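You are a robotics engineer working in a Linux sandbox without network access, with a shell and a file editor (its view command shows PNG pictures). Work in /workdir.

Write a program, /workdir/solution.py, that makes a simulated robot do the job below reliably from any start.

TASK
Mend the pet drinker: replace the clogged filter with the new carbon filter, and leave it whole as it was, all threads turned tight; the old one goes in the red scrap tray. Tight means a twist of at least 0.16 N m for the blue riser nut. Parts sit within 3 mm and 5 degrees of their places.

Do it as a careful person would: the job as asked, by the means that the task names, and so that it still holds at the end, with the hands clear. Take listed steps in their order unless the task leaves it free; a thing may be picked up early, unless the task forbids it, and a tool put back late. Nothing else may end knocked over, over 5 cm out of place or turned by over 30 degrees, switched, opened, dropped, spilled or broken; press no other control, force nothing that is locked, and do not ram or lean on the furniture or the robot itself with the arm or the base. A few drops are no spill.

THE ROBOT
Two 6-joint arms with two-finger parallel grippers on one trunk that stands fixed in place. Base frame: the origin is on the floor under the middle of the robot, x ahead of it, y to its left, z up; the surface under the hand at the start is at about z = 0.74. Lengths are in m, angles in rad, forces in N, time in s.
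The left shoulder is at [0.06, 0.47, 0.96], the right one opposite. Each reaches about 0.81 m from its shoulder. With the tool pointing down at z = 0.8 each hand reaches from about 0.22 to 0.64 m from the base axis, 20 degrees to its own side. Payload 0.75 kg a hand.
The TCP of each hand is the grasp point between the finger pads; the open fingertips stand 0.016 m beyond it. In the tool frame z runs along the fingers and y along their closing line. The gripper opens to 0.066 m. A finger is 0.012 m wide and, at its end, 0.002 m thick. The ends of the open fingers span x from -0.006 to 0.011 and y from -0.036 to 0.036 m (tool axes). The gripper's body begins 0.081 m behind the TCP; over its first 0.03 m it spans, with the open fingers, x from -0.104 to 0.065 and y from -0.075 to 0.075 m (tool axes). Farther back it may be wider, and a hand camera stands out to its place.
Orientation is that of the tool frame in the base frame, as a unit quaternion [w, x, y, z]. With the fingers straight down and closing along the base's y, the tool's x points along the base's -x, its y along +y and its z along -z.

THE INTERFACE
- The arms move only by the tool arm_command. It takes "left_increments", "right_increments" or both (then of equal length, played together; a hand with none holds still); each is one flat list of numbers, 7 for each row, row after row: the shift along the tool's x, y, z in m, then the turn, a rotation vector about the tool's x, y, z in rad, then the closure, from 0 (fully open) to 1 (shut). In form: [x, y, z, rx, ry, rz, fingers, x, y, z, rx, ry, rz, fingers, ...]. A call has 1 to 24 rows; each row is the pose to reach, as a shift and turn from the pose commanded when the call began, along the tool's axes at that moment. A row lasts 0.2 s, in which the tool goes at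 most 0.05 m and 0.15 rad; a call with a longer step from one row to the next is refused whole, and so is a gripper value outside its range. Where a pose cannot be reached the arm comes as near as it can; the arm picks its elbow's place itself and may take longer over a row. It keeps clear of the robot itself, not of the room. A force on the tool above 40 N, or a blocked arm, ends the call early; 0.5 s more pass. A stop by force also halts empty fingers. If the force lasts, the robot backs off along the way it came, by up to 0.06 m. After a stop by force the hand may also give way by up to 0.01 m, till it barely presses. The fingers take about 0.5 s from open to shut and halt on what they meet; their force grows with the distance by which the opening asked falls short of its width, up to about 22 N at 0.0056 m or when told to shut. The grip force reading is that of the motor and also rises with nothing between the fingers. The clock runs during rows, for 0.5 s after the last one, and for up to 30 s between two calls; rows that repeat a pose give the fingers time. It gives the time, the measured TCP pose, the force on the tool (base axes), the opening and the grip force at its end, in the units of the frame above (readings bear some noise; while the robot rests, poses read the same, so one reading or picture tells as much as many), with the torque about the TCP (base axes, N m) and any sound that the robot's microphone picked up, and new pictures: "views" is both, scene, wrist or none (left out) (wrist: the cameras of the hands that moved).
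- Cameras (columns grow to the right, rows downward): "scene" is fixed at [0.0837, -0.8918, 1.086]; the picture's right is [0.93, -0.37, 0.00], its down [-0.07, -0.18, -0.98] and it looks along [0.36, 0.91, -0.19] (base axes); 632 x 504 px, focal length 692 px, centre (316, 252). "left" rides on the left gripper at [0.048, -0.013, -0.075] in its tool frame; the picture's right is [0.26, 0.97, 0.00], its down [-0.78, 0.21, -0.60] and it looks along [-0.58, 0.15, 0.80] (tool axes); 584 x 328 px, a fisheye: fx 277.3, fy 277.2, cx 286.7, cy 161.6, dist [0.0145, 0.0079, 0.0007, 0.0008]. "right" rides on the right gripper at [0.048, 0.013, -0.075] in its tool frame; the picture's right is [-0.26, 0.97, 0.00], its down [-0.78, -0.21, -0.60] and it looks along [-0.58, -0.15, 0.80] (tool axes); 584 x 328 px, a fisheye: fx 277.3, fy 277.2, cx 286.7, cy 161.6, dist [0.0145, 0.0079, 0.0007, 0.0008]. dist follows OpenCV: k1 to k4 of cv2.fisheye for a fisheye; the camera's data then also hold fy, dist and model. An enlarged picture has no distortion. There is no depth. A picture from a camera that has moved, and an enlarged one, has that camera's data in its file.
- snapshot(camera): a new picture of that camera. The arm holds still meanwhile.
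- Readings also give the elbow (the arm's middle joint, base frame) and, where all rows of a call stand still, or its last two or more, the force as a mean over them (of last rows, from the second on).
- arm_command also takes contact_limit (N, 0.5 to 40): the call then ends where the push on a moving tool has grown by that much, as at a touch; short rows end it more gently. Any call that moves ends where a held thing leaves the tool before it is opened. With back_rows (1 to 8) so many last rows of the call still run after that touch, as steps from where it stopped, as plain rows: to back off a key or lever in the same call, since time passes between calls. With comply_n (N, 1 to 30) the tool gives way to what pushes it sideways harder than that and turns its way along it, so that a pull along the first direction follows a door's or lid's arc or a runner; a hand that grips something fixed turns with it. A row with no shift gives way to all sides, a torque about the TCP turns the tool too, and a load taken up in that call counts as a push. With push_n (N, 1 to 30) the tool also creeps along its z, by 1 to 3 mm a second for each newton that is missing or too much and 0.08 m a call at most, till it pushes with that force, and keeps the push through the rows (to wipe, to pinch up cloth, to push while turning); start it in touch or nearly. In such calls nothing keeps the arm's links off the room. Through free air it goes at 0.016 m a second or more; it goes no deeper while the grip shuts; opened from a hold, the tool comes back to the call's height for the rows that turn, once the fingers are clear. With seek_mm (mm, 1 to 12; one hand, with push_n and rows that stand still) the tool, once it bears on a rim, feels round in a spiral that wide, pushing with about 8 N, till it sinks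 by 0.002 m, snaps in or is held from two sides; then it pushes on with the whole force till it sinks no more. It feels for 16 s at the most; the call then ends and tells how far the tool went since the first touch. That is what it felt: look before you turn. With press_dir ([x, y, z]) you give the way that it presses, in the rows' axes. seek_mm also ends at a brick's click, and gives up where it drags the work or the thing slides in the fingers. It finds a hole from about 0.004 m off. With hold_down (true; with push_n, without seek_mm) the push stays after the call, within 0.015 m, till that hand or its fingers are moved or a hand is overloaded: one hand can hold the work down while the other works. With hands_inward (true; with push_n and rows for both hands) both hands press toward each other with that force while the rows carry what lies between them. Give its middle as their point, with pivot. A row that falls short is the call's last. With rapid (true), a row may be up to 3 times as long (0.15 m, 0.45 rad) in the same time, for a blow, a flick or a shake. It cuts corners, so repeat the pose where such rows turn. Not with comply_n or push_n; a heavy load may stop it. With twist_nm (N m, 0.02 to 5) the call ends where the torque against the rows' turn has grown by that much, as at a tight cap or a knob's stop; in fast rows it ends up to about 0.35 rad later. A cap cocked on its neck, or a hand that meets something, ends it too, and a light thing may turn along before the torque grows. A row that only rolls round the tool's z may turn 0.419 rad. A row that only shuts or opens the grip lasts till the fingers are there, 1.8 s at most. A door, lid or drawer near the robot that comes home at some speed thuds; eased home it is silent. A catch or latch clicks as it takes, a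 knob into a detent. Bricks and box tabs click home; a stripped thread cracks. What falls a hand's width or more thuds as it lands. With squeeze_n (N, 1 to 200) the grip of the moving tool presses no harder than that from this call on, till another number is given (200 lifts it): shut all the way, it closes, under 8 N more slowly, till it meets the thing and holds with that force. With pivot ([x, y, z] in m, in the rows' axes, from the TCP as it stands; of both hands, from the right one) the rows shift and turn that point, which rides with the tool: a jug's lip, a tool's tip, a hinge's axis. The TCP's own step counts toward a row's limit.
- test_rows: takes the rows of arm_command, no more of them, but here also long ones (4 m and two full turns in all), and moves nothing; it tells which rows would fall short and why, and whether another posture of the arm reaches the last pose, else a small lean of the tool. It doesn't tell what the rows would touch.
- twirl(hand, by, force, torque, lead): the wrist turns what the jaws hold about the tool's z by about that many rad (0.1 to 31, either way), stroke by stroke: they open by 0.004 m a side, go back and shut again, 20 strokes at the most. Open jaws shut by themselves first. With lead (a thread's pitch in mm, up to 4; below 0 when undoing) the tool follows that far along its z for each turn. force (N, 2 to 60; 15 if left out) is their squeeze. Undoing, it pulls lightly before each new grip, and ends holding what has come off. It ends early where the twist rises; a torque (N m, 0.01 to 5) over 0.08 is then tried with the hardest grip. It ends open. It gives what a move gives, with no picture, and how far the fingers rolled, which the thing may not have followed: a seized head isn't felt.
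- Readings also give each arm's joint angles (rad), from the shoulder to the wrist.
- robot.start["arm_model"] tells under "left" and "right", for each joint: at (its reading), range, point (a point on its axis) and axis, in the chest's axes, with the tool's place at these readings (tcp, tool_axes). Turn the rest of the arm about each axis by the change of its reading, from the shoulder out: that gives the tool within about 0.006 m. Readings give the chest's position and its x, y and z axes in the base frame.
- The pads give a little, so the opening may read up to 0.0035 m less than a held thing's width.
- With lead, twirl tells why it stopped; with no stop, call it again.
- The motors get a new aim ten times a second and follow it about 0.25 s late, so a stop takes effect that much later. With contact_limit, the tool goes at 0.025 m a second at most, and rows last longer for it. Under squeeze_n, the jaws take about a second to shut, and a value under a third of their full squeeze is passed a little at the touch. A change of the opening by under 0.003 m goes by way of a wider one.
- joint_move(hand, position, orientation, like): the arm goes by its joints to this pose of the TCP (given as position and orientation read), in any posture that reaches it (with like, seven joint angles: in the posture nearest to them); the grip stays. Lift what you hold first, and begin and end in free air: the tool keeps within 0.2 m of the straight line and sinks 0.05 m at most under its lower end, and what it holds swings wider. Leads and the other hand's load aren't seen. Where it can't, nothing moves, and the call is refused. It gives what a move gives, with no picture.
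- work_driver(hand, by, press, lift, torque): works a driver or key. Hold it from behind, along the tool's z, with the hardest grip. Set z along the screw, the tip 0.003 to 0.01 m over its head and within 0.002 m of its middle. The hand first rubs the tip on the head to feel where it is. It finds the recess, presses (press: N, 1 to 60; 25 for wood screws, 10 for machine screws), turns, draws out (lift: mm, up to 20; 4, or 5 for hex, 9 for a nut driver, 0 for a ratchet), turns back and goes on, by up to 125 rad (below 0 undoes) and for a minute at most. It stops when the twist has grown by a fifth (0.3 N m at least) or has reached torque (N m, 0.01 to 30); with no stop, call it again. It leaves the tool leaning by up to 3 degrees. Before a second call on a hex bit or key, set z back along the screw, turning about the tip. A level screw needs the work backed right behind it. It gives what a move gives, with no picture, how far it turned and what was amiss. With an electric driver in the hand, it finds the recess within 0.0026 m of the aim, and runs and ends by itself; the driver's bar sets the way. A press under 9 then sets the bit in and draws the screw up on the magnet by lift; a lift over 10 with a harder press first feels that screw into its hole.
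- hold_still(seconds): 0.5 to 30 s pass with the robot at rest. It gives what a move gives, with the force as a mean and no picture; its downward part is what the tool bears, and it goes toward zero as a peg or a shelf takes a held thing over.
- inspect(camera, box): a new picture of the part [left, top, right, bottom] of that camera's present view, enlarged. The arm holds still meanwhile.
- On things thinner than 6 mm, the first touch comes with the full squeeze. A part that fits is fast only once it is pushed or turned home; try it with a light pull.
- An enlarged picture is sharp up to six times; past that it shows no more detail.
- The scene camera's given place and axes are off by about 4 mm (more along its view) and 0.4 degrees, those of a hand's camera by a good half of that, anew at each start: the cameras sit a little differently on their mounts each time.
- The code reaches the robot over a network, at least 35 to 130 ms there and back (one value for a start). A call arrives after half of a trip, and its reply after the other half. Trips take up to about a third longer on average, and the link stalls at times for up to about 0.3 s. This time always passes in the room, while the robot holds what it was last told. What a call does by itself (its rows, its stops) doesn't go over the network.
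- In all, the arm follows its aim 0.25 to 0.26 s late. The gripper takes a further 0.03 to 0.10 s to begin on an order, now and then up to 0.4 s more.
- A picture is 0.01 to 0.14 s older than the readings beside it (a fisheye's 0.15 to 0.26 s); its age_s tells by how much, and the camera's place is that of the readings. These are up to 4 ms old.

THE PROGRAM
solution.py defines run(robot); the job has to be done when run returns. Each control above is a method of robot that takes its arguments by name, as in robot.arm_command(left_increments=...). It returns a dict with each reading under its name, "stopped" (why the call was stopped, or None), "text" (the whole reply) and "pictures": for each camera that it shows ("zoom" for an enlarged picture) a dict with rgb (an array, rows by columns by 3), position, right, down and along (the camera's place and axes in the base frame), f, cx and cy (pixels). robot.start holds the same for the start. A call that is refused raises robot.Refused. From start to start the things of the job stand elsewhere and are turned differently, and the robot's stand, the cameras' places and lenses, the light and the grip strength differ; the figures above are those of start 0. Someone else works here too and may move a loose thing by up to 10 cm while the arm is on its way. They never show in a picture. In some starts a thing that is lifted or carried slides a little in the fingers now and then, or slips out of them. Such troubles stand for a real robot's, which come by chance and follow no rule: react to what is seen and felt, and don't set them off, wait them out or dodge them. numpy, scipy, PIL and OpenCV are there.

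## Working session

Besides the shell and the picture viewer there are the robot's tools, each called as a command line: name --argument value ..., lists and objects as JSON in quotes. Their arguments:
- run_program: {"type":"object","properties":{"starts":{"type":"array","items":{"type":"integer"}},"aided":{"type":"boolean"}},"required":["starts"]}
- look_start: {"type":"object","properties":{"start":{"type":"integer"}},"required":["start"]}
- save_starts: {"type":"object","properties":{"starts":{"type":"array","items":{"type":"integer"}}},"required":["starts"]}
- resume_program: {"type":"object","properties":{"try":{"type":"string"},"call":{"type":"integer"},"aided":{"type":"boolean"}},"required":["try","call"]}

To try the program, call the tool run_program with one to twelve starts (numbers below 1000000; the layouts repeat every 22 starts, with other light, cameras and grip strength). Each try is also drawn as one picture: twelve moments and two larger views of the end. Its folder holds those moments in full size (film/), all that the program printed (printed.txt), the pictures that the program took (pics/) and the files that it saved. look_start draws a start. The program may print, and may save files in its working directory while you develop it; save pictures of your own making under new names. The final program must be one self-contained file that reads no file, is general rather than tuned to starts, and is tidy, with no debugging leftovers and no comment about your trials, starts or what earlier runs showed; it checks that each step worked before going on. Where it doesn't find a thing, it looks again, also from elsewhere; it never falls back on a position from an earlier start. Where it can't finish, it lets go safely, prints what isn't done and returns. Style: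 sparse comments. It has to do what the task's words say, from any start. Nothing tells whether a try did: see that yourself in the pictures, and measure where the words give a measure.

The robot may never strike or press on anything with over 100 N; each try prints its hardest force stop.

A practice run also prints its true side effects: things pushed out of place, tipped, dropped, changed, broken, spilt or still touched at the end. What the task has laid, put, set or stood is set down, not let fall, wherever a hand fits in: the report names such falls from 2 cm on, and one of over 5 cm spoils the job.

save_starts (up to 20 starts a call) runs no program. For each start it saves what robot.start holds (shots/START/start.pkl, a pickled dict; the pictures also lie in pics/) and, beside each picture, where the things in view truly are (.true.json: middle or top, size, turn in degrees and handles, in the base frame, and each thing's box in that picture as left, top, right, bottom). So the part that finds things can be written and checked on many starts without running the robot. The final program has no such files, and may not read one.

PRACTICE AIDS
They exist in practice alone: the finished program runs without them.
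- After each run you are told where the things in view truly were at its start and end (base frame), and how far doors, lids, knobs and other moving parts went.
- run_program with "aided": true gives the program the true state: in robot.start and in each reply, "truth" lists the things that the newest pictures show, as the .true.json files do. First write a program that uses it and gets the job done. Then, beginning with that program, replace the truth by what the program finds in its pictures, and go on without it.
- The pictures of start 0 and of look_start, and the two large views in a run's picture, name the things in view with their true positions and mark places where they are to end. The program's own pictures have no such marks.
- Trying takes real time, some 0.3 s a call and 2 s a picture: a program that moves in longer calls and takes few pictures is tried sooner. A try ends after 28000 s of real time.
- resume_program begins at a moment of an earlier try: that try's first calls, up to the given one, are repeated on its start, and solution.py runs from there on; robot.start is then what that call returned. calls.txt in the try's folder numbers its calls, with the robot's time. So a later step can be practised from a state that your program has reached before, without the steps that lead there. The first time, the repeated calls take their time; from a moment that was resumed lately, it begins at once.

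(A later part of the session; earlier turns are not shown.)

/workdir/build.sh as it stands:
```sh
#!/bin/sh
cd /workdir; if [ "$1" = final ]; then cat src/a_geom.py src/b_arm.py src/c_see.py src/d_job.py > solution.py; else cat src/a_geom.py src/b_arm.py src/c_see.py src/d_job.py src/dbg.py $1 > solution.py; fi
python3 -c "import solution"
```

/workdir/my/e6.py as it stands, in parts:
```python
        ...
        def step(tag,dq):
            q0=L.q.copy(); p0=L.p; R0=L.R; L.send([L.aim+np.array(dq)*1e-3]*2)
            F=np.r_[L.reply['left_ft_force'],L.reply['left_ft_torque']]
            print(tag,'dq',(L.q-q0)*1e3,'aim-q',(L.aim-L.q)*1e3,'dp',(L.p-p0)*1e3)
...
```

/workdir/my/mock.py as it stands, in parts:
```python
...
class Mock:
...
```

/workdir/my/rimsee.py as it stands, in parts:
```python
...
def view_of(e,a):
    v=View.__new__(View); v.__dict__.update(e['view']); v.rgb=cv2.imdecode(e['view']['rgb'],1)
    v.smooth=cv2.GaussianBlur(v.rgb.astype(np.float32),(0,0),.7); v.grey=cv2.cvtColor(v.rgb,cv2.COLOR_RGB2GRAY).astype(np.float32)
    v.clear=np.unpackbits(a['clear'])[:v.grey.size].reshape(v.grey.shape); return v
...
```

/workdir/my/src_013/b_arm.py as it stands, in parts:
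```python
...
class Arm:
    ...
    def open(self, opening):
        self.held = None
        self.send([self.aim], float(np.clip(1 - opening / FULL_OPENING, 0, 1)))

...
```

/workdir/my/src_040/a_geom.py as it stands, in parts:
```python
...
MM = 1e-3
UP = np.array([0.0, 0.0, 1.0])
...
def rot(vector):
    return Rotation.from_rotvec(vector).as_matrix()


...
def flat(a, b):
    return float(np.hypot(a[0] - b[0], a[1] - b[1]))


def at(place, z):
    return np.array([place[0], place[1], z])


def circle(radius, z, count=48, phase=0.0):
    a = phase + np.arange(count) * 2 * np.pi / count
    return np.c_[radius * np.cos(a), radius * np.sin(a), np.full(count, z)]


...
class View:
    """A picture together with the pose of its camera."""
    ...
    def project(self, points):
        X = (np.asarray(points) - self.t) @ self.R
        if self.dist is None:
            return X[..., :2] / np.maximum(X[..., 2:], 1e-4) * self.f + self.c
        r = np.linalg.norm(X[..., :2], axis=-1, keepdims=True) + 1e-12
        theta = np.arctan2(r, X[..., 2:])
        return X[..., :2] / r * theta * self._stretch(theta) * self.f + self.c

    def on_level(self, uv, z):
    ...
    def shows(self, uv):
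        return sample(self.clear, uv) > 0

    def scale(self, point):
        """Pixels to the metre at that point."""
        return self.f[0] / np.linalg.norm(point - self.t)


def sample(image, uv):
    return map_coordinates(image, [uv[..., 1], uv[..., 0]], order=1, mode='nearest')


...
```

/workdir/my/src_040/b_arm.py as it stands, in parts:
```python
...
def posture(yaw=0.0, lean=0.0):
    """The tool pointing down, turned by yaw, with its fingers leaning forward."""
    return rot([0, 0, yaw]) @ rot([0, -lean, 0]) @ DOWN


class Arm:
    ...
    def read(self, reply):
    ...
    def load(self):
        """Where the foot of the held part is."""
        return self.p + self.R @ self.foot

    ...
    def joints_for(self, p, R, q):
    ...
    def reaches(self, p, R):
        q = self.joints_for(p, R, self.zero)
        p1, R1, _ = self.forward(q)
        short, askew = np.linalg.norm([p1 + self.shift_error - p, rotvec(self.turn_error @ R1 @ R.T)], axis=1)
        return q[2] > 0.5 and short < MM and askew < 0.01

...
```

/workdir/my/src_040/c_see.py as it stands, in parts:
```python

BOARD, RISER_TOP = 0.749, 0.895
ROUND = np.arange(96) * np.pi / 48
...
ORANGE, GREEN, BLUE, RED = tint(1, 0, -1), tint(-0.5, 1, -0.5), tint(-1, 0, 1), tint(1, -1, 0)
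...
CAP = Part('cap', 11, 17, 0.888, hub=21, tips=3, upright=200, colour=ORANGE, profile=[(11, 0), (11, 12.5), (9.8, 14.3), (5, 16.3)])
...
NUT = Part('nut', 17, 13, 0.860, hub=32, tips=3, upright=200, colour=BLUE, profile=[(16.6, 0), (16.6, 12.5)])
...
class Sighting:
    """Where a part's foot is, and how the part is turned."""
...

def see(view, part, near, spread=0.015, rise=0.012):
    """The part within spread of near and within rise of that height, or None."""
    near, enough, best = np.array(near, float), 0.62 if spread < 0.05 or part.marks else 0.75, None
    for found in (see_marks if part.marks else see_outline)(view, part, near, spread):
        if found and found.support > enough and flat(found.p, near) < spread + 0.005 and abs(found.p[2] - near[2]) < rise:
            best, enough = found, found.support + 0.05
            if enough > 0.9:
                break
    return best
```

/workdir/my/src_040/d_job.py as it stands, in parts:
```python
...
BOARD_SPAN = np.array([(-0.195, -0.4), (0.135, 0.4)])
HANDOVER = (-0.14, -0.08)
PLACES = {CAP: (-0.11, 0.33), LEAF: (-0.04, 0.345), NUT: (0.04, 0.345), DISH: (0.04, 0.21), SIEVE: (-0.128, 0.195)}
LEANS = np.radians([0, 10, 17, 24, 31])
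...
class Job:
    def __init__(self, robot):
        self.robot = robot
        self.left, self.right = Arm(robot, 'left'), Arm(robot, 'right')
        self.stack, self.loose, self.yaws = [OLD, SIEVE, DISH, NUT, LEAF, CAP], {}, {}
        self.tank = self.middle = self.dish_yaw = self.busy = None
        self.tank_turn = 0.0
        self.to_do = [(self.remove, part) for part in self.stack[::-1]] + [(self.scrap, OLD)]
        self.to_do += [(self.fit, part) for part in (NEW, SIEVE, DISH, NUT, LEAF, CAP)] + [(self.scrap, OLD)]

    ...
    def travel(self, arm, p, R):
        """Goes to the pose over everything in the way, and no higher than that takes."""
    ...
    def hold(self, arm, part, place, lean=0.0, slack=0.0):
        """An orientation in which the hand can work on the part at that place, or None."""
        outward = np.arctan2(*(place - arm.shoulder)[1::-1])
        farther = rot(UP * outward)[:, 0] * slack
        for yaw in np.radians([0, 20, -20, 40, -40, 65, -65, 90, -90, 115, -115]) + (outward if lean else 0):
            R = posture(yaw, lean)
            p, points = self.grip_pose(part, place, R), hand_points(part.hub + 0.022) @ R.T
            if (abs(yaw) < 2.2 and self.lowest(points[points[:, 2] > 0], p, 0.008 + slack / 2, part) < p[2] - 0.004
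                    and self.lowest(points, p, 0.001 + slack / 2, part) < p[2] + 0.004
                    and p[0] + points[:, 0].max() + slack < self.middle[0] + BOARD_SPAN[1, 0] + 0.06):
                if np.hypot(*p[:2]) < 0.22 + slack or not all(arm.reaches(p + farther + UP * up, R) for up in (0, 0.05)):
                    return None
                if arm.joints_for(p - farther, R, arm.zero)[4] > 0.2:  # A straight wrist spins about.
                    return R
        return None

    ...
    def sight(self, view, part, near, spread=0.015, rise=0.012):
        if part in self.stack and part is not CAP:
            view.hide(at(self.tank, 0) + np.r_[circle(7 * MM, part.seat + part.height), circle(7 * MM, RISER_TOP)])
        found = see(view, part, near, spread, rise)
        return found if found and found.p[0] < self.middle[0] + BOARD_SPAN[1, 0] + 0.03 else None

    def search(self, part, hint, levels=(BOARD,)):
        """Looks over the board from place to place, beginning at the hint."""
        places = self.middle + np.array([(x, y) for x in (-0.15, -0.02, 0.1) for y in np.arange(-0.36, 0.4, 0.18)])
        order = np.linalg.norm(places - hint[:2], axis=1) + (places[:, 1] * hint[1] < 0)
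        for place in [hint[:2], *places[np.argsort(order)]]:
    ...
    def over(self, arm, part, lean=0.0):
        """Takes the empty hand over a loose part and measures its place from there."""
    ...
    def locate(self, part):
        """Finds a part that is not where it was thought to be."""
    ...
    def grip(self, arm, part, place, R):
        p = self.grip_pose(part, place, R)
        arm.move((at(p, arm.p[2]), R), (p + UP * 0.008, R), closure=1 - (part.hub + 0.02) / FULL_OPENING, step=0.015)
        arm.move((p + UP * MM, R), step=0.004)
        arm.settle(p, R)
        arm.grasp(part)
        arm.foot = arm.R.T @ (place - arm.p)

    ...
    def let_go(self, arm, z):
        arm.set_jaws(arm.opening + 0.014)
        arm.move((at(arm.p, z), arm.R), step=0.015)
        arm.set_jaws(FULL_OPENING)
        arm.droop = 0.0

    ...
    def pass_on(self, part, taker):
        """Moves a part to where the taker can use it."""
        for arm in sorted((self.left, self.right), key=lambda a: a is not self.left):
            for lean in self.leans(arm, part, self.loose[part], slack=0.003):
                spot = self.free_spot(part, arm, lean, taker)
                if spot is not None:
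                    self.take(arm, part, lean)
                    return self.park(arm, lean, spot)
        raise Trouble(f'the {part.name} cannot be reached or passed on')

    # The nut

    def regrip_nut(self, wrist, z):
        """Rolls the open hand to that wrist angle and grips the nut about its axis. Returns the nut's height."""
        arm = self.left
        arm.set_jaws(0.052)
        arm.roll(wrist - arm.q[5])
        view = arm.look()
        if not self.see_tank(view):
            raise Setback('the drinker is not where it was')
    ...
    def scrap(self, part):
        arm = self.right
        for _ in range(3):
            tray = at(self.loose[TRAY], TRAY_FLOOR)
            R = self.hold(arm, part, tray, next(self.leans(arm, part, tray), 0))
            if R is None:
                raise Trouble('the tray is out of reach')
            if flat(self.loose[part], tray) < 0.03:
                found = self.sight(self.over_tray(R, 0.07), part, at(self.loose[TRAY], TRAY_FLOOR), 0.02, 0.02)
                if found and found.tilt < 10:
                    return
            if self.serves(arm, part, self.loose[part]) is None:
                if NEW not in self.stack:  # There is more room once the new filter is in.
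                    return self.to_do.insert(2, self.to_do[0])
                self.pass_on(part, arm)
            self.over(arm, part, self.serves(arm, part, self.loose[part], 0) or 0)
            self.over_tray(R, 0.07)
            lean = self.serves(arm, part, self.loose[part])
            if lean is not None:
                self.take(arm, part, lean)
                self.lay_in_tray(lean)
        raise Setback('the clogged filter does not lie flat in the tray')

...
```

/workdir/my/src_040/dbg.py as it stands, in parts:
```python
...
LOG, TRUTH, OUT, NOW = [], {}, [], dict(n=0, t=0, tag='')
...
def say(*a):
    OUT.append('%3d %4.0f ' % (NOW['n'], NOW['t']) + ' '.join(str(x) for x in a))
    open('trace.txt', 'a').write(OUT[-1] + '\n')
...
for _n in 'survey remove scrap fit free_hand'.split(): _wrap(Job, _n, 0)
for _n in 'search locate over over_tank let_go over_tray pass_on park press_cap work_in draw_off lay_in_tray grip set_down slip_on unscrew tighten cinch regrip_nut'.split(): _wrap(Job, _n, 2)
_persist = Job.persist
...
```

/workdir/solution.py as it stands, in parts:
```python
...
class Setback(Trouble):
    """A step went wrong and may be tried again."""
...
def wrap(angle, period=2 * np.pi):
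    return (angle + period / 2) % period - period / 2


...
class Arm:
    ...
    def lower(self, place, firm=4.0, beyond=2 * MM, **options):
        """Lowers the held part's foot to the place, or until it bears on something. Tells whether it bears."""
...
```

View /workdir/my/z.png

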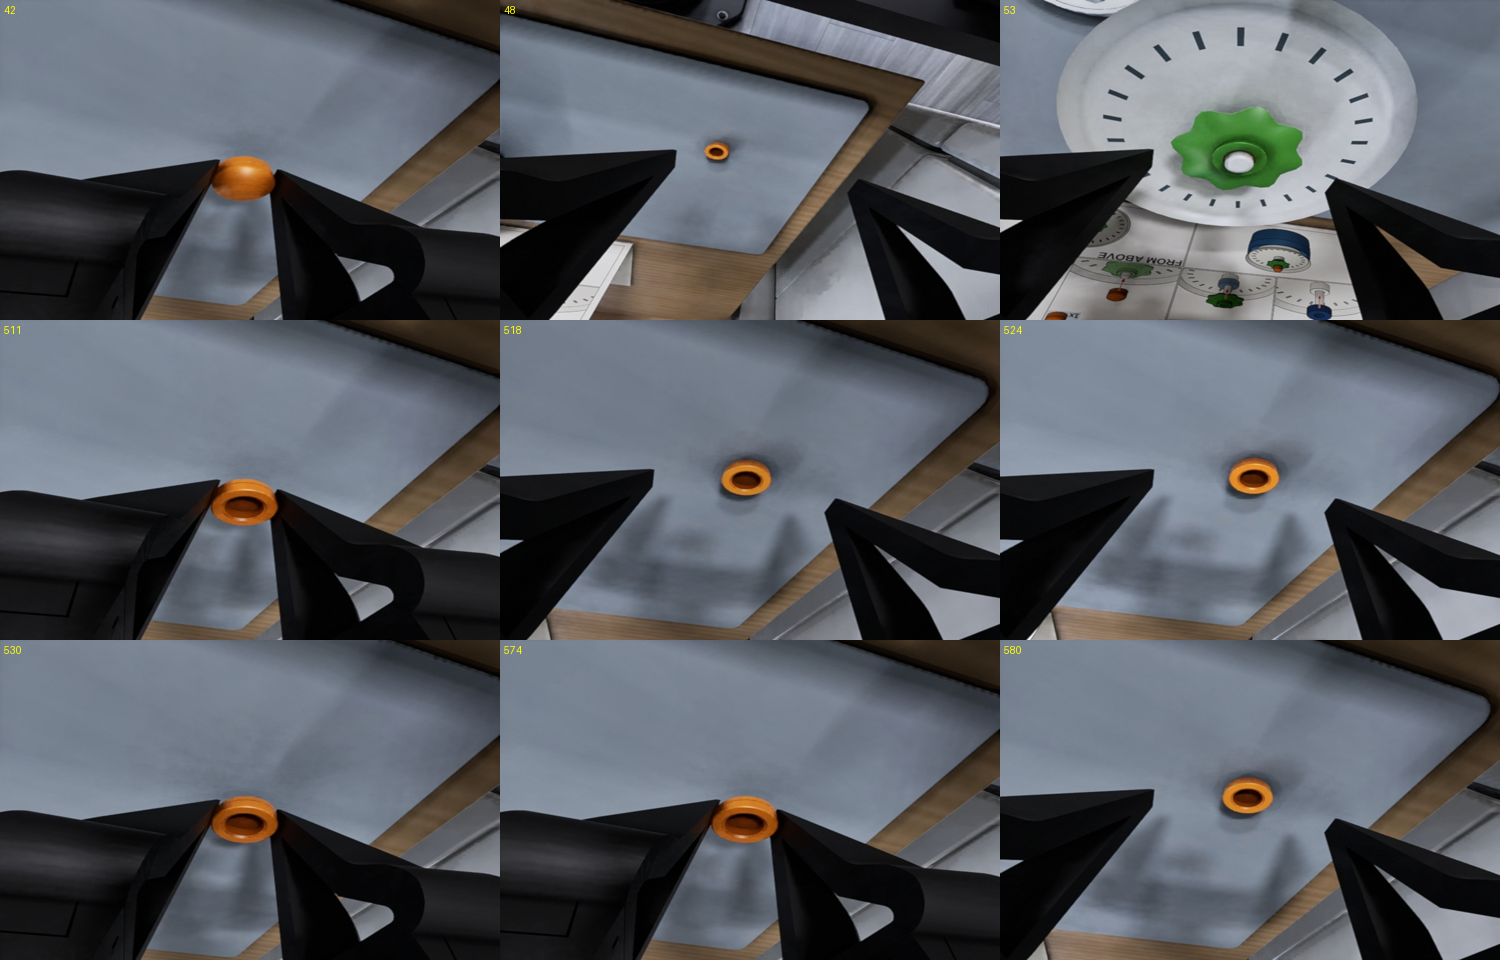

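View /workdir/my/ends.png

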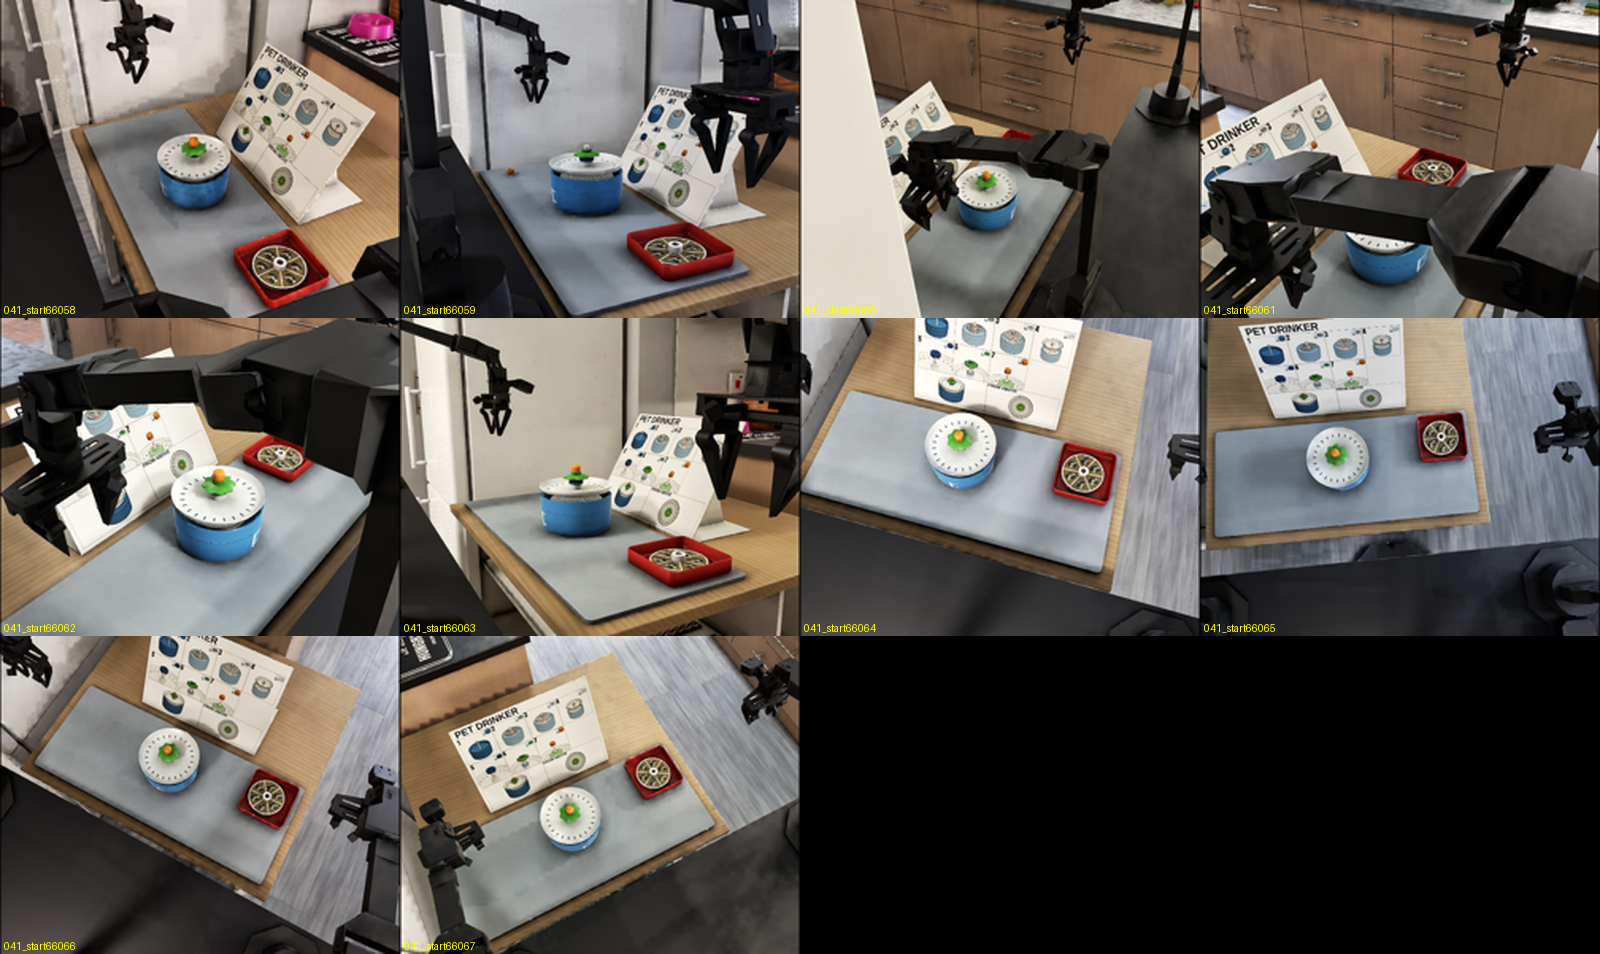

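```bash
cd /workdir; cat runs/0[2-4]*/printed.txt | grep -o "the [a-z ]* slipped" | sort | uniq -c; grep -l "cap slipped" runs/*/printed.txt; cat > /tmp/j.py <<'E'
src=open('/workdir/my/mock.py').read().split("for n in ([int(x)")[0]
exec(src)
M=Mock(14); a=M.k['left']
for p in [(.32,.382),(.32,.532),(.42,.532),(.40,.33)]:
  p=np.r_[p,.772]; out=np.arctan2(*(p-a.shoulder)[1::-1])
  for yaw in 0,60,90,-60,-90:
    print(p[:2],yaw,*['%s%s'%(np.round(a.joints_for(p,posture(out+np.radians(yaw),np.radians(l)),a.zero),1),'' if a.reaches(p,posture(out+np.radians(yaw),np.radians(l))) else 'NO') for l in(-35,50)])
E
python3 /tmp/j.py; cat my/cap.py
```

```text
     24 the cap slipped
     26 the clogged filter slipped
     27 the dish slipped
     25 the leaf slipped
     13 the new filter slipped
     16 the nut slipped
     34 the sieve slipped
runs/018_start5/printed.txt
runs/020_start0/printed.txt
runs/020_start13/printed.txt
runs/020_start16/printed.txt
runs/020_start17/printed.txt
runs/020_start2/printed.txt
runs/020_start3/printed.txt
runs/020_start8/printed.txt
runs/020_start9/printed.txt
runs/023_start0/printed.txt
runs/023_start1/printed.txt
runs/023_start10/printed.txt
runs/023_start14/printed.txt
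runs/023_start8/printed.txt
runs/028_start52010/printed.txt
runs/029_start66018/printed.txt
runs/041_start66059/printed.txt
[0.32  0.382] 0 [ 0.3  0.6  1.9 -0.   1.2 -0. ] [ 0.3  0.5  2.9 -0.  -1.1 -0. ]
[0.32  0.382] 60 [0.  0.5 2.1 0.5 1.  0.4] [ 0.9  0.5  2.5 -1.4  0.9  2.9]
[0.32  0.382] 90 [-0.1  0.4  2.3  0.8  0.9  0.5] [ 0.8  0.6  2.2 -0.9  1.1  2.8]
[0.32  0.382] -60 [ 0.6  0.5  2.1 -0.5  1.  -0.4] [-0.3  0.5  2.5  1.4  0.9 -2.9]
[0.32  0.382] -90 [ 0.7  0.4  2.3 -0.8  0.9 -0.5] [-0.2  0.6  2.2  0.9  1.1 -2.8]
[0.32  0.532] 0 [-0.2  0.6  2.  -0.   1.2 -0. ] [-0.2  0.5  2.9 -3.   1.1  3. ]NO
[0.32  0.532] 60 [-0.5  0.5  2.1  0.5  1.   0.4] [ 0.4  0.5  2.5 -1.4  0.9  3. ]
[0.32  0.532] 90 [-0.6  0.4  2.3  0.8  0.8  0.5] [ 0.3  0.6  2.2 -0.9  1.1  2.8]
[0.32  0.532] -60 [ 0.1  0.5  2.1 -0.5  1.  -0.4] [-0.8  0.5  2.5  1.4  0.9 -3. ]
[0.32  0.532] -90 [ 0.2  0.4  2.3 -0.8  0.8 -0.5] [-0.8  0.6  2.2  0.9  1.1 -2.8]
[0.42  0.532] 0 [-0.2  0.8  1.5 -0.   1.5 -0. ] [-0.2  0.5  2.6 -0.  -0.8 -0. ]
[0.42  0.532] 60 [-0.4  0.7  1.7  0.5  1.2  0.5] [ 0.3  0.6  2.2 -1.4  0.9  2.7]
[0.42  0.532] 90 [-0.5  0.6  2.   0.7  1.   0.7] [ 0.2  0.7  1.9 -0.9  1.2  2.6]
[0.42  0.532] -60 [ 0.1  0.7  1.7 -0.5  1.2 -0.5] [-0.6  0.6  2.2  1.4  0.9 -2.7]
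[0.42  0.532] -90 [ 0.1  0.6  2.  -0.7  1.  -0.7] [-0.6  0.7  1.9  0.9  1.2 -2.6]
[0.4  0.33] 0 [ 0.4  0.8  1.5 -0.   1.5 -0. ] [ 0.4  0.5  2.6 -0.  -0.8 -0. ]
[0.4  0.33] 60 [0.2 0.7 1.7 0.5 1.2 0.5] [ 0.8  0.6  2.2 -1.4  0.9  2.7]
[0.4  0.33] 90 [0.1 0.6 2.  0.7 1.  0.7] [ 0.8  0.7  1.9 -0.9  1.2  2.6]
[0.4  0.33] -60 [ 0.6  0.7  1.7 -0.5  1.2 -0.6] [-0.   0.6  2.2  1.4  0.9 -2.7]
[0.4  0.33] -90 [ 0.7  0.6  2.  -0.7  1.  -0.7] [-0.   0.7  1.9  0.9  1.2 -2.6]
_init = Job.__init__
def init(self, robot):
    _init(self, robot)
    self.to_do = [(self.remove, CAP), (self.fit, CAP)] * 4
Job.__init__ = init
```

```bash
cd /workdir && for f in $(grep -l "cap slipped" runs/*/printed.txt); do d=$(dirname $f); [ -f $d/trace.txt ] && echo $d $(grep -c "cap slipped" $f) $(grep "see cap" $d/trace.txt | grep -oE ", [0-9]+\) [0-9.]+s$" | cut -d')' -f1 | tr -d ', ' | uniq | tr '\n' ' ') $(tail -1 $f | cut -c1-60); done; ls runs/020_start0
```

```text
runs/018_start5 1 0 1 0 The drinker is mended.
runs/020_start0 1 0 LOST cap tilted | LOST leaf tilted | LOST nut tilted | LOST
runs/020_start13 1 0 LOST cap tilted | LOST leaf the leaf gave trouble too often
runs/020_start16 2 0 1 0 LOST cap the cap gave trouble too often | LOST leaf tilted |
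runs/020_start17 4 0 2 0 3 0 2 0 1 0 LOST leaf tilted | LOST nut tilted | LOST dish the dish gave
runs/020_start2 1 0 LOST cap the cap cannot be reached or passed on | LOST leaf
runs/020_start3 1 0 LOST cap the cap is nowhere to be seen | LOST leaf tilted |
runs/020_start8 1 0 LOST cap tilted | LOST leaf the leaf gave trouble too often
runs/020_start9 1 0 LOST cap the cap cannot be reached or passed on | LOST leaf
runs/023_start0 1 0 2 0
runs/023_start1 3 0 4 0 1 0 6 0 1 LOST cap {'na | LOST leaf {'n | LOST clogged | LOST new fil
runs/023_start10 1 0 LOST cap {'na | LOST sieve {'
runs/023_start14 1 0 LOST cap {'na | LOST leaf {'n | LOST clogged | LOST new fil
runs/023_start8 3 0 1 0 1 0 1 0 LOST cap {'na | LOST dish {'n
calls.txt
drop1_cap_left.jpg
drop1_cap_scene.jpg
drop2_leaf_left.jpg
drop2_leaf_scene.jpg
drop3_leaf_left.jpg
drop3_leaf_scene.jpg
drop4_nut_left.jpg
drop4_nut_scene.jpg
drop5_dish_left.jpg
drop5_dish_scene.jpg
drop6_dish_left.jpg
drop6_dish_scene.jpg
drop7_sieve_left.jpg
drop7_sieve_scene.jpg
film.png
log.pkl
printed.txt
solution.py
state_147_carry_dish.pkl
state_166_carry_dish.pkl
state_204_carry_sieve.pkl
state_23_carry_cap.pkl
state_41_carry_leaf.pkl
state_72_carry_leaf.pkl
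state_85_carry_nut.pkl
trace.txt
```

```bash
cd /workdir && python3 - <<'E'
p='src/c_see.py'; s=open(p).read()
def sub(a,b):
    global s
    assert s.count(a)==1,(s.count(a),a)
    s=s.replace(a,b)
sub('''def see(view, part, near''','''def see_cap(view, near, spread):
    """The cap, whichever way up it lies on the level of near, or None. Its axis points to its head."""
    mask, ways = (ORANGE(view.smooth) > 0.2).astype(np.uint8), circle(1, 0)[:, :2]
    body, best, least = CAP.rings.reshape(-1, 3)[::2] - UP * CAP.height / 2, None, 0.7 * MM
    for contour in cv2.findContours(mask, cv2.RETR_LIST, cv2.CHAIN_APPROX_NONE)[0]:
        uv = contour[:, 0]
        middle = view.on_level(uv.mean(0), near[2] + CAP_MIDDLE)
        if len(uv) < 40 or flat(middle, near) > spread or not view.shows(uv).all():
            continue
        for turn in [(0, 0, 0), (np.pi, 0, 0), *circle(np.pi / 2, 0, 72)]:
            misses = (uv @ ways.T).max(0) - (view.project(body @ rot(turn).T + middle) @ ways.T).max(0)
            shift = 2 * misses @ ways / len(ways)
            misses = (misses - ways @ shift) / view.scale(middle)
            miss = misses.std() + 0.25 * abs(misses.mean())
            if miss < least:
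                place = view.on_level(view.project(middle) + shift, middle[2])
                best, least = np.r_[at(place, near[2]), turn], miss
    if best is not None and abs(rot(best[3:])[2, 2]) > 0.5:
        bore, rim = (np.median(sample(view.smooth[..., 0], view.project(best[:3] + circle(r * MM, CAP.height)))) for r in (3.5, 8.5))
        best[3] = np.pi * (bore < 0.7 * rim)
        global RATIO; RATIO = bore / rim
    return None if best is None else Sighting(best, 1 - 0.5 * least / MM)


def see(view, part, near''')
sub("BOARD, RISER_TOP = 0.749, 0.895","BOARD, RISER_TOP, CAP_MIDDLE = 0.749, 0.895, 0.01")
open(p,'w').write(s)
E
cat > my/capsee.py <<'E'
import glob,json
from PIL import Image
exec(open('my/rimsee.py').read().split("if __name__")[0])
np.set_printoptions(precision=1)
RATIO=0
def row(v,near,spread):
    global RATIO; RATIO=0
    f=see_cap(v,near,spread)
    return f and '%s az%.0f z%.0f miss %.2f ratio %.2f'%((f.p-near)[:2]*1e3,np.degrees(np.arctan2(f.axis[1],f.axis[0])),f.axis[2],2*(1-f.support),RATIO)
if __name__=='__main__':
  for r in sorted(glob.glob('runs/03[6-9]*')+glob.glob('runs/032*')+glob.glob('runs/027*')):
    try: L=pickle.load(open(r+'/log.pkl','rb'))
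    except Exception: continue
    out=[]
    for e in L:
        a=e['asks'][0]
        if a['part']=='cap' and a['near'][2]==BOARD and a['found']: out.append(row(view_of(e,a),at(a['found']['p'],BOARD),.04))
    print(r[5:],*out[:3],sep=' | ')
  for n in 48,518,524,580,587,640,646:
    d=json.load(open('runs/041_start66059/pics/%03d_zoom.json'%n)); d['rgb']=np.array(Image.open('runs/041_start66059/pics/%03d_zoom.png'%n).convert('RGB'))
    print(n,row(View(d),np.array([.32,.38,BOARD]),.2))
E
export OMP_NUM_THREADS=1; python3 my/capsee.py
```

```text
027_start1013 | [ 0.1 -0.1] az0 z1 miss 0.16 ratio 1.05 | [ 0.2 -0.2] az0 z1 miss 0.15 ratio 1.08
027_start1014 | [0.4 0.1] az0 z1 miss 0.24 ratio 1.07 | [-0.5 -0.2] az0 z1 miss 0.25 ratio 1.06
027_start1015 | [-0.4 -0.2] az0 z1 miss 0.25 ratio 1.10 | [-0.8 -0.4] az0 z1 miss 0.25 ratio 1.08
027_start1016 | [-1.1 -0.3] az0 z1 miss 0.23 ratio 1.02 | [-0.8 -0.3] az0 z1 miss 0.23 ratio 1.03
027_start1017 | [-0.6 -0.2] az0 z1 miss 0.18 ratio 1.08 | [-0.7 -0.3] az0 z1 miss 0.15 ratio 1.14
027_start1018 | [-1.8 -0.3] az0 z1 miss 0.25 ratio 1.14 | [-1.2 -0.5] az0 z1 miss 0.28 ratio 1.14
027_start1019 | [-0. -0.] az0 z1 miss 0.20 ratio 1.06 | [-0.1 -0.1] az0 z1 miss 0.21 ratio 1.05
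027_start1020 | [-1.6 -0.4] az0 z1 miss 0.21 ratio 1.08 | [-1.6 -0.5] az0 z1 miss 0.21 ratio 1.09
027_start1021 | [0. 0.] az0 z1 miss 0.21 ratio 1.05 | [-0.2 -0.1] az0 z1 miss 0.23 ratio 1.03
027_start1022 | [-1.  -0.3] az0 z1 miss 0.18 ratio 1.05 | [0.3 0. ] az0 z1 miss 0.19 ratio 1.04
027_start1025 | [-0.7 -0.3] az0 z1 miss 0.21 ratio 1.11 | [-0.8 -0.4] az0 z1 miss 0.22 ratio 1.15
027_start1031 | [-0.4 -0.1] az0 z1 miss 0.14 ratio 1.07 | [-0.9 -0.2] az0 z1 miss 0.14 ratio 1.12
032_start1003 | [-0.8 -0.2] az0 z1 miss 0.15 ratio 1.13 | [-0.8 -0.2] az0 z1 miss 0.15 ratio 1.12 | [-0.7 -0.1] az0 z1 miss 0.15 ratio 1.13
032_start1013 | [ 0.3 -0. ] az0 z1 miss 0.16 ratio 1.04 | [ 0.1 -0.1] az0 z1 miss 0.18 ratio 1.07 | [ 0.1 -0.1] az0 z1 miss 0.15 ratio 1.05
032_start1021 | [-0.3 -0. ] az0 z1 miss 0.22 ratio 1.04 | [-0.4 -0.1] az0 z1 miss 0.24 ratio 1.03 | [ 0.1 -0. ] az0 z1 miss 0.22 ratio 1.04
032_start233 | [-0.8 -0.1] az0 z1 miss 0.15 ratio 1.10 | [-1.  -0.2] az0 z1 miss 0.17 ratio 1.12 | [-0.8 -0.2] az0 z1 miss 0.17 ratio 1.11
032_start35 | [-0.7 -0.1] az0 z1 miss 0.16 ratio 1.08 | [-0.2 -0.1] az0 z1 miss 0.16 ratio 1.06 | [-0.6 -0.1] az0 z1 miss 0.17 ratio 1.08
032_start41 | [-0.5 -0.2] az0 z1 miss 0.16 ratio 1.07 | [-0.5 -0.2] az0 z1 miss 0.17 ratio 1.07 | [-0.4 -0.1] az0 z1 miss 0.15 ratio 1.06
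032_start52005 | [-0.9 -0.2] az0 z1 miss 0.12 ratio 1.01 | [-0.9 -0.3] az0 z1 miss 0.15 ratio 1.06 | [-0.8 -0.2] az0 z1 miss 0.14 ratio 1.13
032_start66013 | [-1.  -0.3] az0 z1 miss 0.15 ratio 1.13 | [-0.9 -0.3] az0 z1 miss 0.17 ratio 1.13 | [-0.9 -0.2] az0 z1 miss 0.15 ratio 1.13
032_start66019 | [-0.6 -0.1] az0 z1 miss 0.26 ratio 1.08 | [-0.6 -0.1] az0 z1 miss 0.24 ratio 1.11 | [-0.7 -0.1] az0 z1 miss 0.24 ratio 1.07
032_start66022 | [-1.  -0.2] az0 z1 miss 0.22 ratio 1.09 | [ 0. -0.] az0 z1 miss 0.25 ratio 1.08 | [-1.5 -0.3] az0 z1 miss 0.23 ratio 1.06
036_start41 | [-0.4 -0.2] az0 z1 miss 0.15 ratio 1.11
036_start52005 | [-0.7 -0.2] az0 z1 miss 0.17 ratio 1.08
036_start66013 | [-0.7 -0.2] az0 z1 miss 0.14 ratio 1.13
036_start66035 | [-0.1 -0.1] az0 z1 miss 0.26 ratio 1.13
036_start66041 | [-0.6 -0.2] az0 z1 miss 0.21 ratio 1.14
037_start66028 | [-0.7 -0.3] az0 z1 miss 0.24 ratio 1.09
037_start66031 | [-0.5 -0.2] az0 z1 miss 0.19 ratio 1.06
037_start66035 | [-0.4 -0.2] az0 z1 miss 0.25 ratio 1.09
037_start66036 | [-1.5 -0.5] az0 z1 miss 0.28 ratio 1.07
037_start66038 | [-0.3 -0.1] az0 z1 miss 0.18 ratio 1.08
037_start66042 | [-0.1 -0.1] az0 z1 miss 0.21 ratio 1.06
038_start66028 | [-1.  -0.3] az0 z1 miss 0.26 ratio 1.12
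038_start66031 | [-0.5 -0.2] az0 z1 miss 0.17 ratio 1.06
038_start66035 | [-0.7 -0.3] az0 z1 miss 0.24 ratio 1.10
038_start66036 | [-1.5 -0.6] az0 z1 miss 0.31 ratio 1.06
038_start66042 | [-0.1 -0.1] az0 z1 miss 0.21 ratio 1.06
039_start66028 | [-1.2 -0.2] az0 z1 miss 0.29 ratio 1.19
039_start66031 | [-0.5 -0.2] az0 z1 miss 0.17 ratio 1.08
039_start66035 | [-0.8 -0.3] az0 z1 miss 0.24 ratio 1.15
039_start66036 | [-1.6 -0.5] az0 z1 miss 0.24 ratio 1.06
039_start66042 | [-0.1 -0.1] az0 z1 miss 0.23 ratio 1.07
48 [ 29.9 -39.6] az-90 z-1 miss 0.34 ratio 0.46
518 [ 2.3 -6.5] az-90 z-1 miss 0.27 ratio 0.46
524 [ 2.4 -6.9] az-90 z-1 miss 0.27 ratio 0.42
580 [ 1.7 -6.2] az-90 z-1 miss 0.27 ratio 0.43
587 [ 2.  -6.3] az-90 z-1 miss 0.29 ratio 0.43
640 [ 2.1 -6.3] az-90 z-1 miss 0.26 ratio 0.44
646 [ 2.  -6.3] az-90 z-1 miss 0.28 ratio 0.45
```

```bash
cd /workdir && python3 - <<'E'
def sub(a,b):
    global s
    assert s.count(a)==1,(s.count(a),a)
    s=s.replace(a,b)
p='src/c_see.py'; s=open(p).read()
sub("        global RATIO; RATIO = bore / rim\n","")
sub("""        bore, rim = (np.median(sample(view.smooth[..., 0], view.project(best[:3] + circle(r * MM, CAP.height)))) for r in (3.5, 8.5))
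""","""        rings = best[:3] + [circle(r * MM, CAP.height) for r in (3.5, 8.5)]
        bore, rim = np.median(sample(view.smooth[..., 0], view.project(rings)), axis=1)
""")
sub("""    for found in (see_marks if""","""    fallen = part is CAP and near[2] < NUT.seat and see_cap(view, near, spread)
    if fallen and fallen.tilt > 45:
        return fallen
    for found in (see_marks if""")
open(p,'w').write(s)
p='src/d_job.py'; s=open(p).read()
sub("HANDOVER = (-0.14, -0.08)\n","HANDOVER, TURNOVER = (-0.14, -0.08), (-0.03, 0.29)\n")
sub("        self.tank_turn = 0.0\n","        self.tank_turn, self.cap_axis = 0.0, UP\n")
sub("""        for yaw in np.radians([0, 20, -20, 40, -40, 65, -65, 90, -90, 115, -115]) + (outward if lean else 0):
""","""        yaws = np.radians([0, 20, -20, 40, -40, 65, -65, 90, -90, 115, -115]) + (outward if lean else 0)
        if part is CAP and abs(self.cap_axis[2]) < 0.5:
            yaws = wrap(np.arctan2(*self.cap_axis[1::-1]) + np.array([0, np.pi]))
        for yaw in yaws if lean >= 0 else [np.pi / 2]:
""")
sub("""        found = see(view, part, near, spread, rise)
        return found if found and found.p[0] < self.middle[0] + BOARD_SPAN[1, 0] + 0.03 else None
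""","""        found = see(view, part, near, spread, rise)
        if not found or found.p[0] > self.middle[0] + BOARD_SPAN[1, 0] + 0.03:
            return None
        if part is CAP:
            self.cap_axis = found.axis
        return found
""")
sub("""    # The nut
""","""    def right_cap(self):
        \"\"\"Stands a fallen cap up again, by a quarter turn at a time.\"\"\"
        arm, spot = self.left, at(self.middle + TURNOVER, BOARD)
        for _ in range(6):
            place, R = self.over(arm, CAP)
            if self.cap_axis[2] > 0.5:
                return
            if self.cap_axis[2] < -0.5 and flat(place, spot) < 0.025:
                place, R = self.over(arm, CAP, -0.6)
            self.grip(arm, CAP, place + UP * 1.5 * MM, R)
            R = posture(np.pi / 2, 0.86) if self.cap_axis @ R[:, 0] < -0.4 else posture(-np.pi / 2)
            arm.foot = arm.R.T @ (place + UP * CAP_MIDDLE - arm.p) - R.T @ UP * CAP.radius
            self.travel(arm, spot + UP * 0.02 - R @ arm.foot, R)
            arm.lower(spot - UP * 2 * MM, beyond=0, contact_limit=10)
            self.loose[CAP] = spot
            self.let_go(arm, arm.p[2] + 0.05)
        raise Setback('the cap does not stand up')

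    # The nut
""")
sub("""                self.pass_on(part, arm)
            if self.busy is not arm""","""                self.pass_on(part, arm)
            if part is CAP and self.cap_axis[2] < 0.5:
                self.right_cap()
            if self.busy is not arm""")
open(p,'w').write(s)
p='src/dbg.py'; s=open(p).read()
sub("'search locate over","'right_cap search locate over")
open(p,'w').write(s)
E
cat > my/flip.py <<'E'
def tumble(self):
    arm, spot = self.left, at(self.middle + TURNOVER, BOARD)
    place, R = self.over(arm, CAP, -0.6)
    self.grip(arm, CAP, place + UP * 1.5 * MM, R)
    R = posture(np.pi / 2, 0.86)
    arm.foot = arm.R.T @ (place + UP * CAP_MIDDLE - arm.p) - R.T @ UP * CAP.radius
    self.travel(arm, spot + UP * 0.02 - R @ arm.foot, R)
    arm.lower(spot - UP * 2 * MM, beyond=0, contact_limit=10)
    if not NOW.get('shot'):
        NOW['shot'] = 1; self.robot.snapshot(camera='scene')
    self.loose[CAP] = spot
    self.let_go(arm, arm.p[2] + 0.05)
    self.over(arm, CAP)
def shift(self, to, yaw):
    arm = self.left
    self.grip(arm, CAP, *self.over(arm, CAP))
    spot, R = at(self.middle + to, BOARD), posture(yaw)
    self.travel(arm, spot + UP * 0.02 - R @ arm.foot, R)
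    arm.lower(spot - UP * 2 * MM, beyond=0, contact_limit=10)
    self.loose[CAP] = spot
    self.let_go(arm, arm.p[2] + 0.05)
def trials(self, part):
    rng = np.random.default_rng(int(abs(self.robot.start['left_position'][0]) * 1e4))
    for turns in 1, 2, 1:
        _persist(self, self.remove, CAP)
        say('TRIAL', turns)
        shift(self, TURNOVER, 0)
        for _ in range(turns): tumble(self)
        shift(self, rng.uniform((-.12, .19), (.03, .34)), rng.uniform(-2, 2))
        self.cap_axis = UP
        self.locate(CAP)
        t = NOW['t']; say('READY')
        print('[tilt %s]' % TRUTH['orange spout cap']['tilt'], end=' ')
        _persist(self, self.fit, CAP)
        print('ok', TRUTH['orange spout cap']['centre'][2], '%.0fs' % (NOW['t'] - t), end=' ')
_init = Job.__init__
def init(self, robot):
    _init(self, robot)
    self.to_do = [(self.trials, CAP)]
Job.trials = trials
Job.__init__ = init
Job.persist = lambda self, step, part: step(part)
E
./build.sh my/flip.py
```

```text
(no output)
```

run_program --starts '[66048,66053,66060]' --aided true

```text
start 66048: the program ran to its end; ended at 718 s after 405 calls; force stops 0; side effects: none; picture: runs/042_start66048/film.png
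truly, at the start (base frame, m): carbon filter middle [0.254, -0.113, 0.76], turned 135.0 degrees; steel hair sieve middle [0.43, 0.052, 0.832], turned -90.0 degrees; white drinking dish middle [0.43, 0.052, 0.851], turned -90.0 degrees; green leaf spout middle [0.43, 0.052, 0.88], turned -90.0 degrees; blue riser nut middle [0.43, 0.052, 0.866], turned -90.0 degrees; orange spout cap middle [0.43, 0.052, 0.896], turned -90.0 degrees; drinker scrap top [0.475, -0.258, 0.753], turned -90.0 degrees; pet drinker tank middle [0.43, 0.052, 0.822], turned -90.0 degrees; grey drinker board middle [0.4, 0.052, 0.744], turned -90.0 degrees; red scrap tray middle [0.475, -0.258, 0.764], turned -90.0 degrees; pet drinker leaflet middle [0.69, 0.052, 0.873], turned -90.0 degrees
truly, at the end (base frame, m): carbon filter middle [0.254, -0.113, 0.76], turned 135.0 degrees; steel hair sieve middle [0.43, 0.052, 0.832], turned -90.0 degrees; white drinking dish middle [0.43, 0.052, 0.851], turned -90.0 degrees; green leaf spout middle [0.43, 0.053, 0.88], turned -89.0 degrees; blue riser nut middle [0.43, 0.052, 0.866], turned -89.0 degrees; orange spout cap middle [0.43, 0.052, 0.896], turned -150.0 degrees; drinker scrap top [0.475, -0.258, 0.753], turned -90.0 degrees; red scrap tray middle [0.475, -0.258, 0.764], turned -90.0 degrees; pet drinker tank middle [0.43, 0.052, 0.822], turned -90.0 degrees
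[tilt 96] the fingers did not close on the cap: trying again
ok 0.896 156s [tilt 180] the fingers did not close on the cap: trying again
ok 0.896 138s [tilt 96] ok 0.896 72s The drinker is mended.

start 66053: the program ran to its end; ended at 671 s after 402 calls; force stops 0; side effects: none; picture: runs/042_start66053/film.png
truly, at the start (base frame, m): carbon filter middle [0.385, -0.04, 0.76], turned 17.0 degrees; steel hair sieve middle [0.53, 0.202, 0.832], turned -90.0 degrees; white drinking dish middle [0.53, 0.202, 0.851], turned -90.0 degrees; green leaf spout middle [0.53, 0.202, 0.88], turned -90.0 degrees; blue riser nut middle [0.53, 0.202, 0.866], turned -90.0 degrees; orange spout cap middle [0.53, 0.202, 0.896], turned -90.0 degrees; clogged filter middle [0.53, 0.202, 0.818], turned -90.0 degrees; drinker scrap top [0.575, -0.108, 0.753], turned -90.0 degrees; pet drinker tank middle [0.53, 0.202, 0.822], turned -90.0 degrees; grey drinker board middle [0.5, 0.202, 0.744], turned -90.0 degrees; red scrap tray middle [0.575, -0.108, 0.764], turned -90.0 degrees; pet drinker leaflet middle [0.79, 0.202, 0.873], turned -90.0 degrees
truly, at the end (base frame, m): carbon filter middle [0.385, -0.04, 0.76], turned 17.0 degrees; steel hair sieve middle [0.53, 0.202, 0.832], turned -90.0 degrees; white drinking dish middle [0.53, 0.202, 0.851], turned -90.0 degrees; green leaf spout middle [0.53, 0.202, 0.88], turned -89.0 degrees; blue riser nut middle [0.53, 0.202, 0.866], turned -89.0 degrees; orange spout cap middle [0.53, 0.202, 0.896], turned 103.0 degrees; drinker scrap top [0.575, -0.108, 0.753], turned -90.0 degrees; pet drinker tank middle [0.53, 0.202, 0.822], turned -90.0 degrees; grey drinker board middle [0.5, 0.202, 0.744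], turned -90.0 degrees; red scrap tray middle [0.575, -0.108, 0.764], turned -90.0 degrees
[tilt 96] ok 0.896 124s [tilt 180] the fingers did not close on the cap: trying again
ok 0.896 120s [tilt 96] ok 0.896 70s The drinker is mended.

start 66060: the program ran to its end; ended at 704 s after 391 calls; force stops 0; side effects: none; picture: runs/042_start66060/film.png
truly, at the start (base frame, m): carbon filter middle [0.324, 0.08, 0.76], turned 104.0 degrees; steel hair sieve middle [0.43, 0.202, 0.832], turned -90.0 degrees; white drinking dish middle [0.43, 0.202, 0.851], turned -90.0 degrees; green leaf spout middle [0.43, 0.202, 0.88], turned -90.0 degrees; blue riser nut middle [0.43, 0.202, 0.866], turned -90.0 degrees; clogged filter middle [0.43, 0.202, 0.818], turned -90.0 degrees; drinker scrap top [0.475, -0.108, 0.753], turned -90.0 degrees; red scrap tray middle [0.475, -0.108, 0.764], turned -90.0 degrees; pet drinker tank middle [0.43, 0.202, 0.822], turned -90.0 degrees; grey drinker board middle [0.4, 0.202, 0.744], turned -90.0 degrees; pet drinker leaflet middle [0.69, 0.202, 0.873], turned -90.0 degrees
truly, at the end (base frame, m): carbon filter middle [0.324, 0.08, 0.76], turned 104.0 degrees; steel hair sieve middle [0.43, 0.202, 0.832], turned -90.0 degrees; white drinking dish middle [0.43, 0.202, 0.851], turned -90.0 degrees; green leaf spout middle [0.43, 0.202, 0.88], turned -89.0 degrees; orange spout cap middle [0.43, 0.202, 0.896], turned -45.0 degrees; clogged filter middle [0.43, 0.202, 0.818], turned -90.0 degrees; drinker scrap top [0.475, -0.108, 0.753], turned -90.0 degrees; pet drinker tank middle [0.43, 0.202, 0.822], turned -90.0 degrees; grey drinker board middle [0.4, 0.202, 0.744], turned -90.0 degrees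; pet drinker leaflet middle [0.69, 0.202, 0.873], turned -90.0 degrees; red scrap tray middle [0.475, -0.108, 0.764], turned -90.0 degrees
[tilt 96] ok 0.896 149s [tilt 180] the fingers did not close on the cap: trying again
ok 0.896 125s [tilt 96] ok 0.896 63s The drinker is mended.
```

```bash
cd /workdir && ls && cat build.sh && wc -l src/*.py && ls runs | tail -8
```

```text
build.sh
my
pics
runs
shots
solution.py
src
start0
#!/bin/sh
cd /workdir; if [ "$1" = final ]; then cat src/a_geom.py src/b_arm.py src/c_see.py src/d_job.py > solution.py; else cat src/a_geom.py src/b_arm.py src/c_see.py src/d_job.py src/dbg.py $1 > solution.py; fi
python3 -c "import solution"
  132 src/a_geom.py
  293 src/b_arm.py
  260 src/c_see.py
  665 src/d_job.py
   62 src/dbg.py
 1412 total
041_start66063
041_start66064
041_start66065
041_start66066
041_start66067
042_start66048
042_start66053
042_start66060
```

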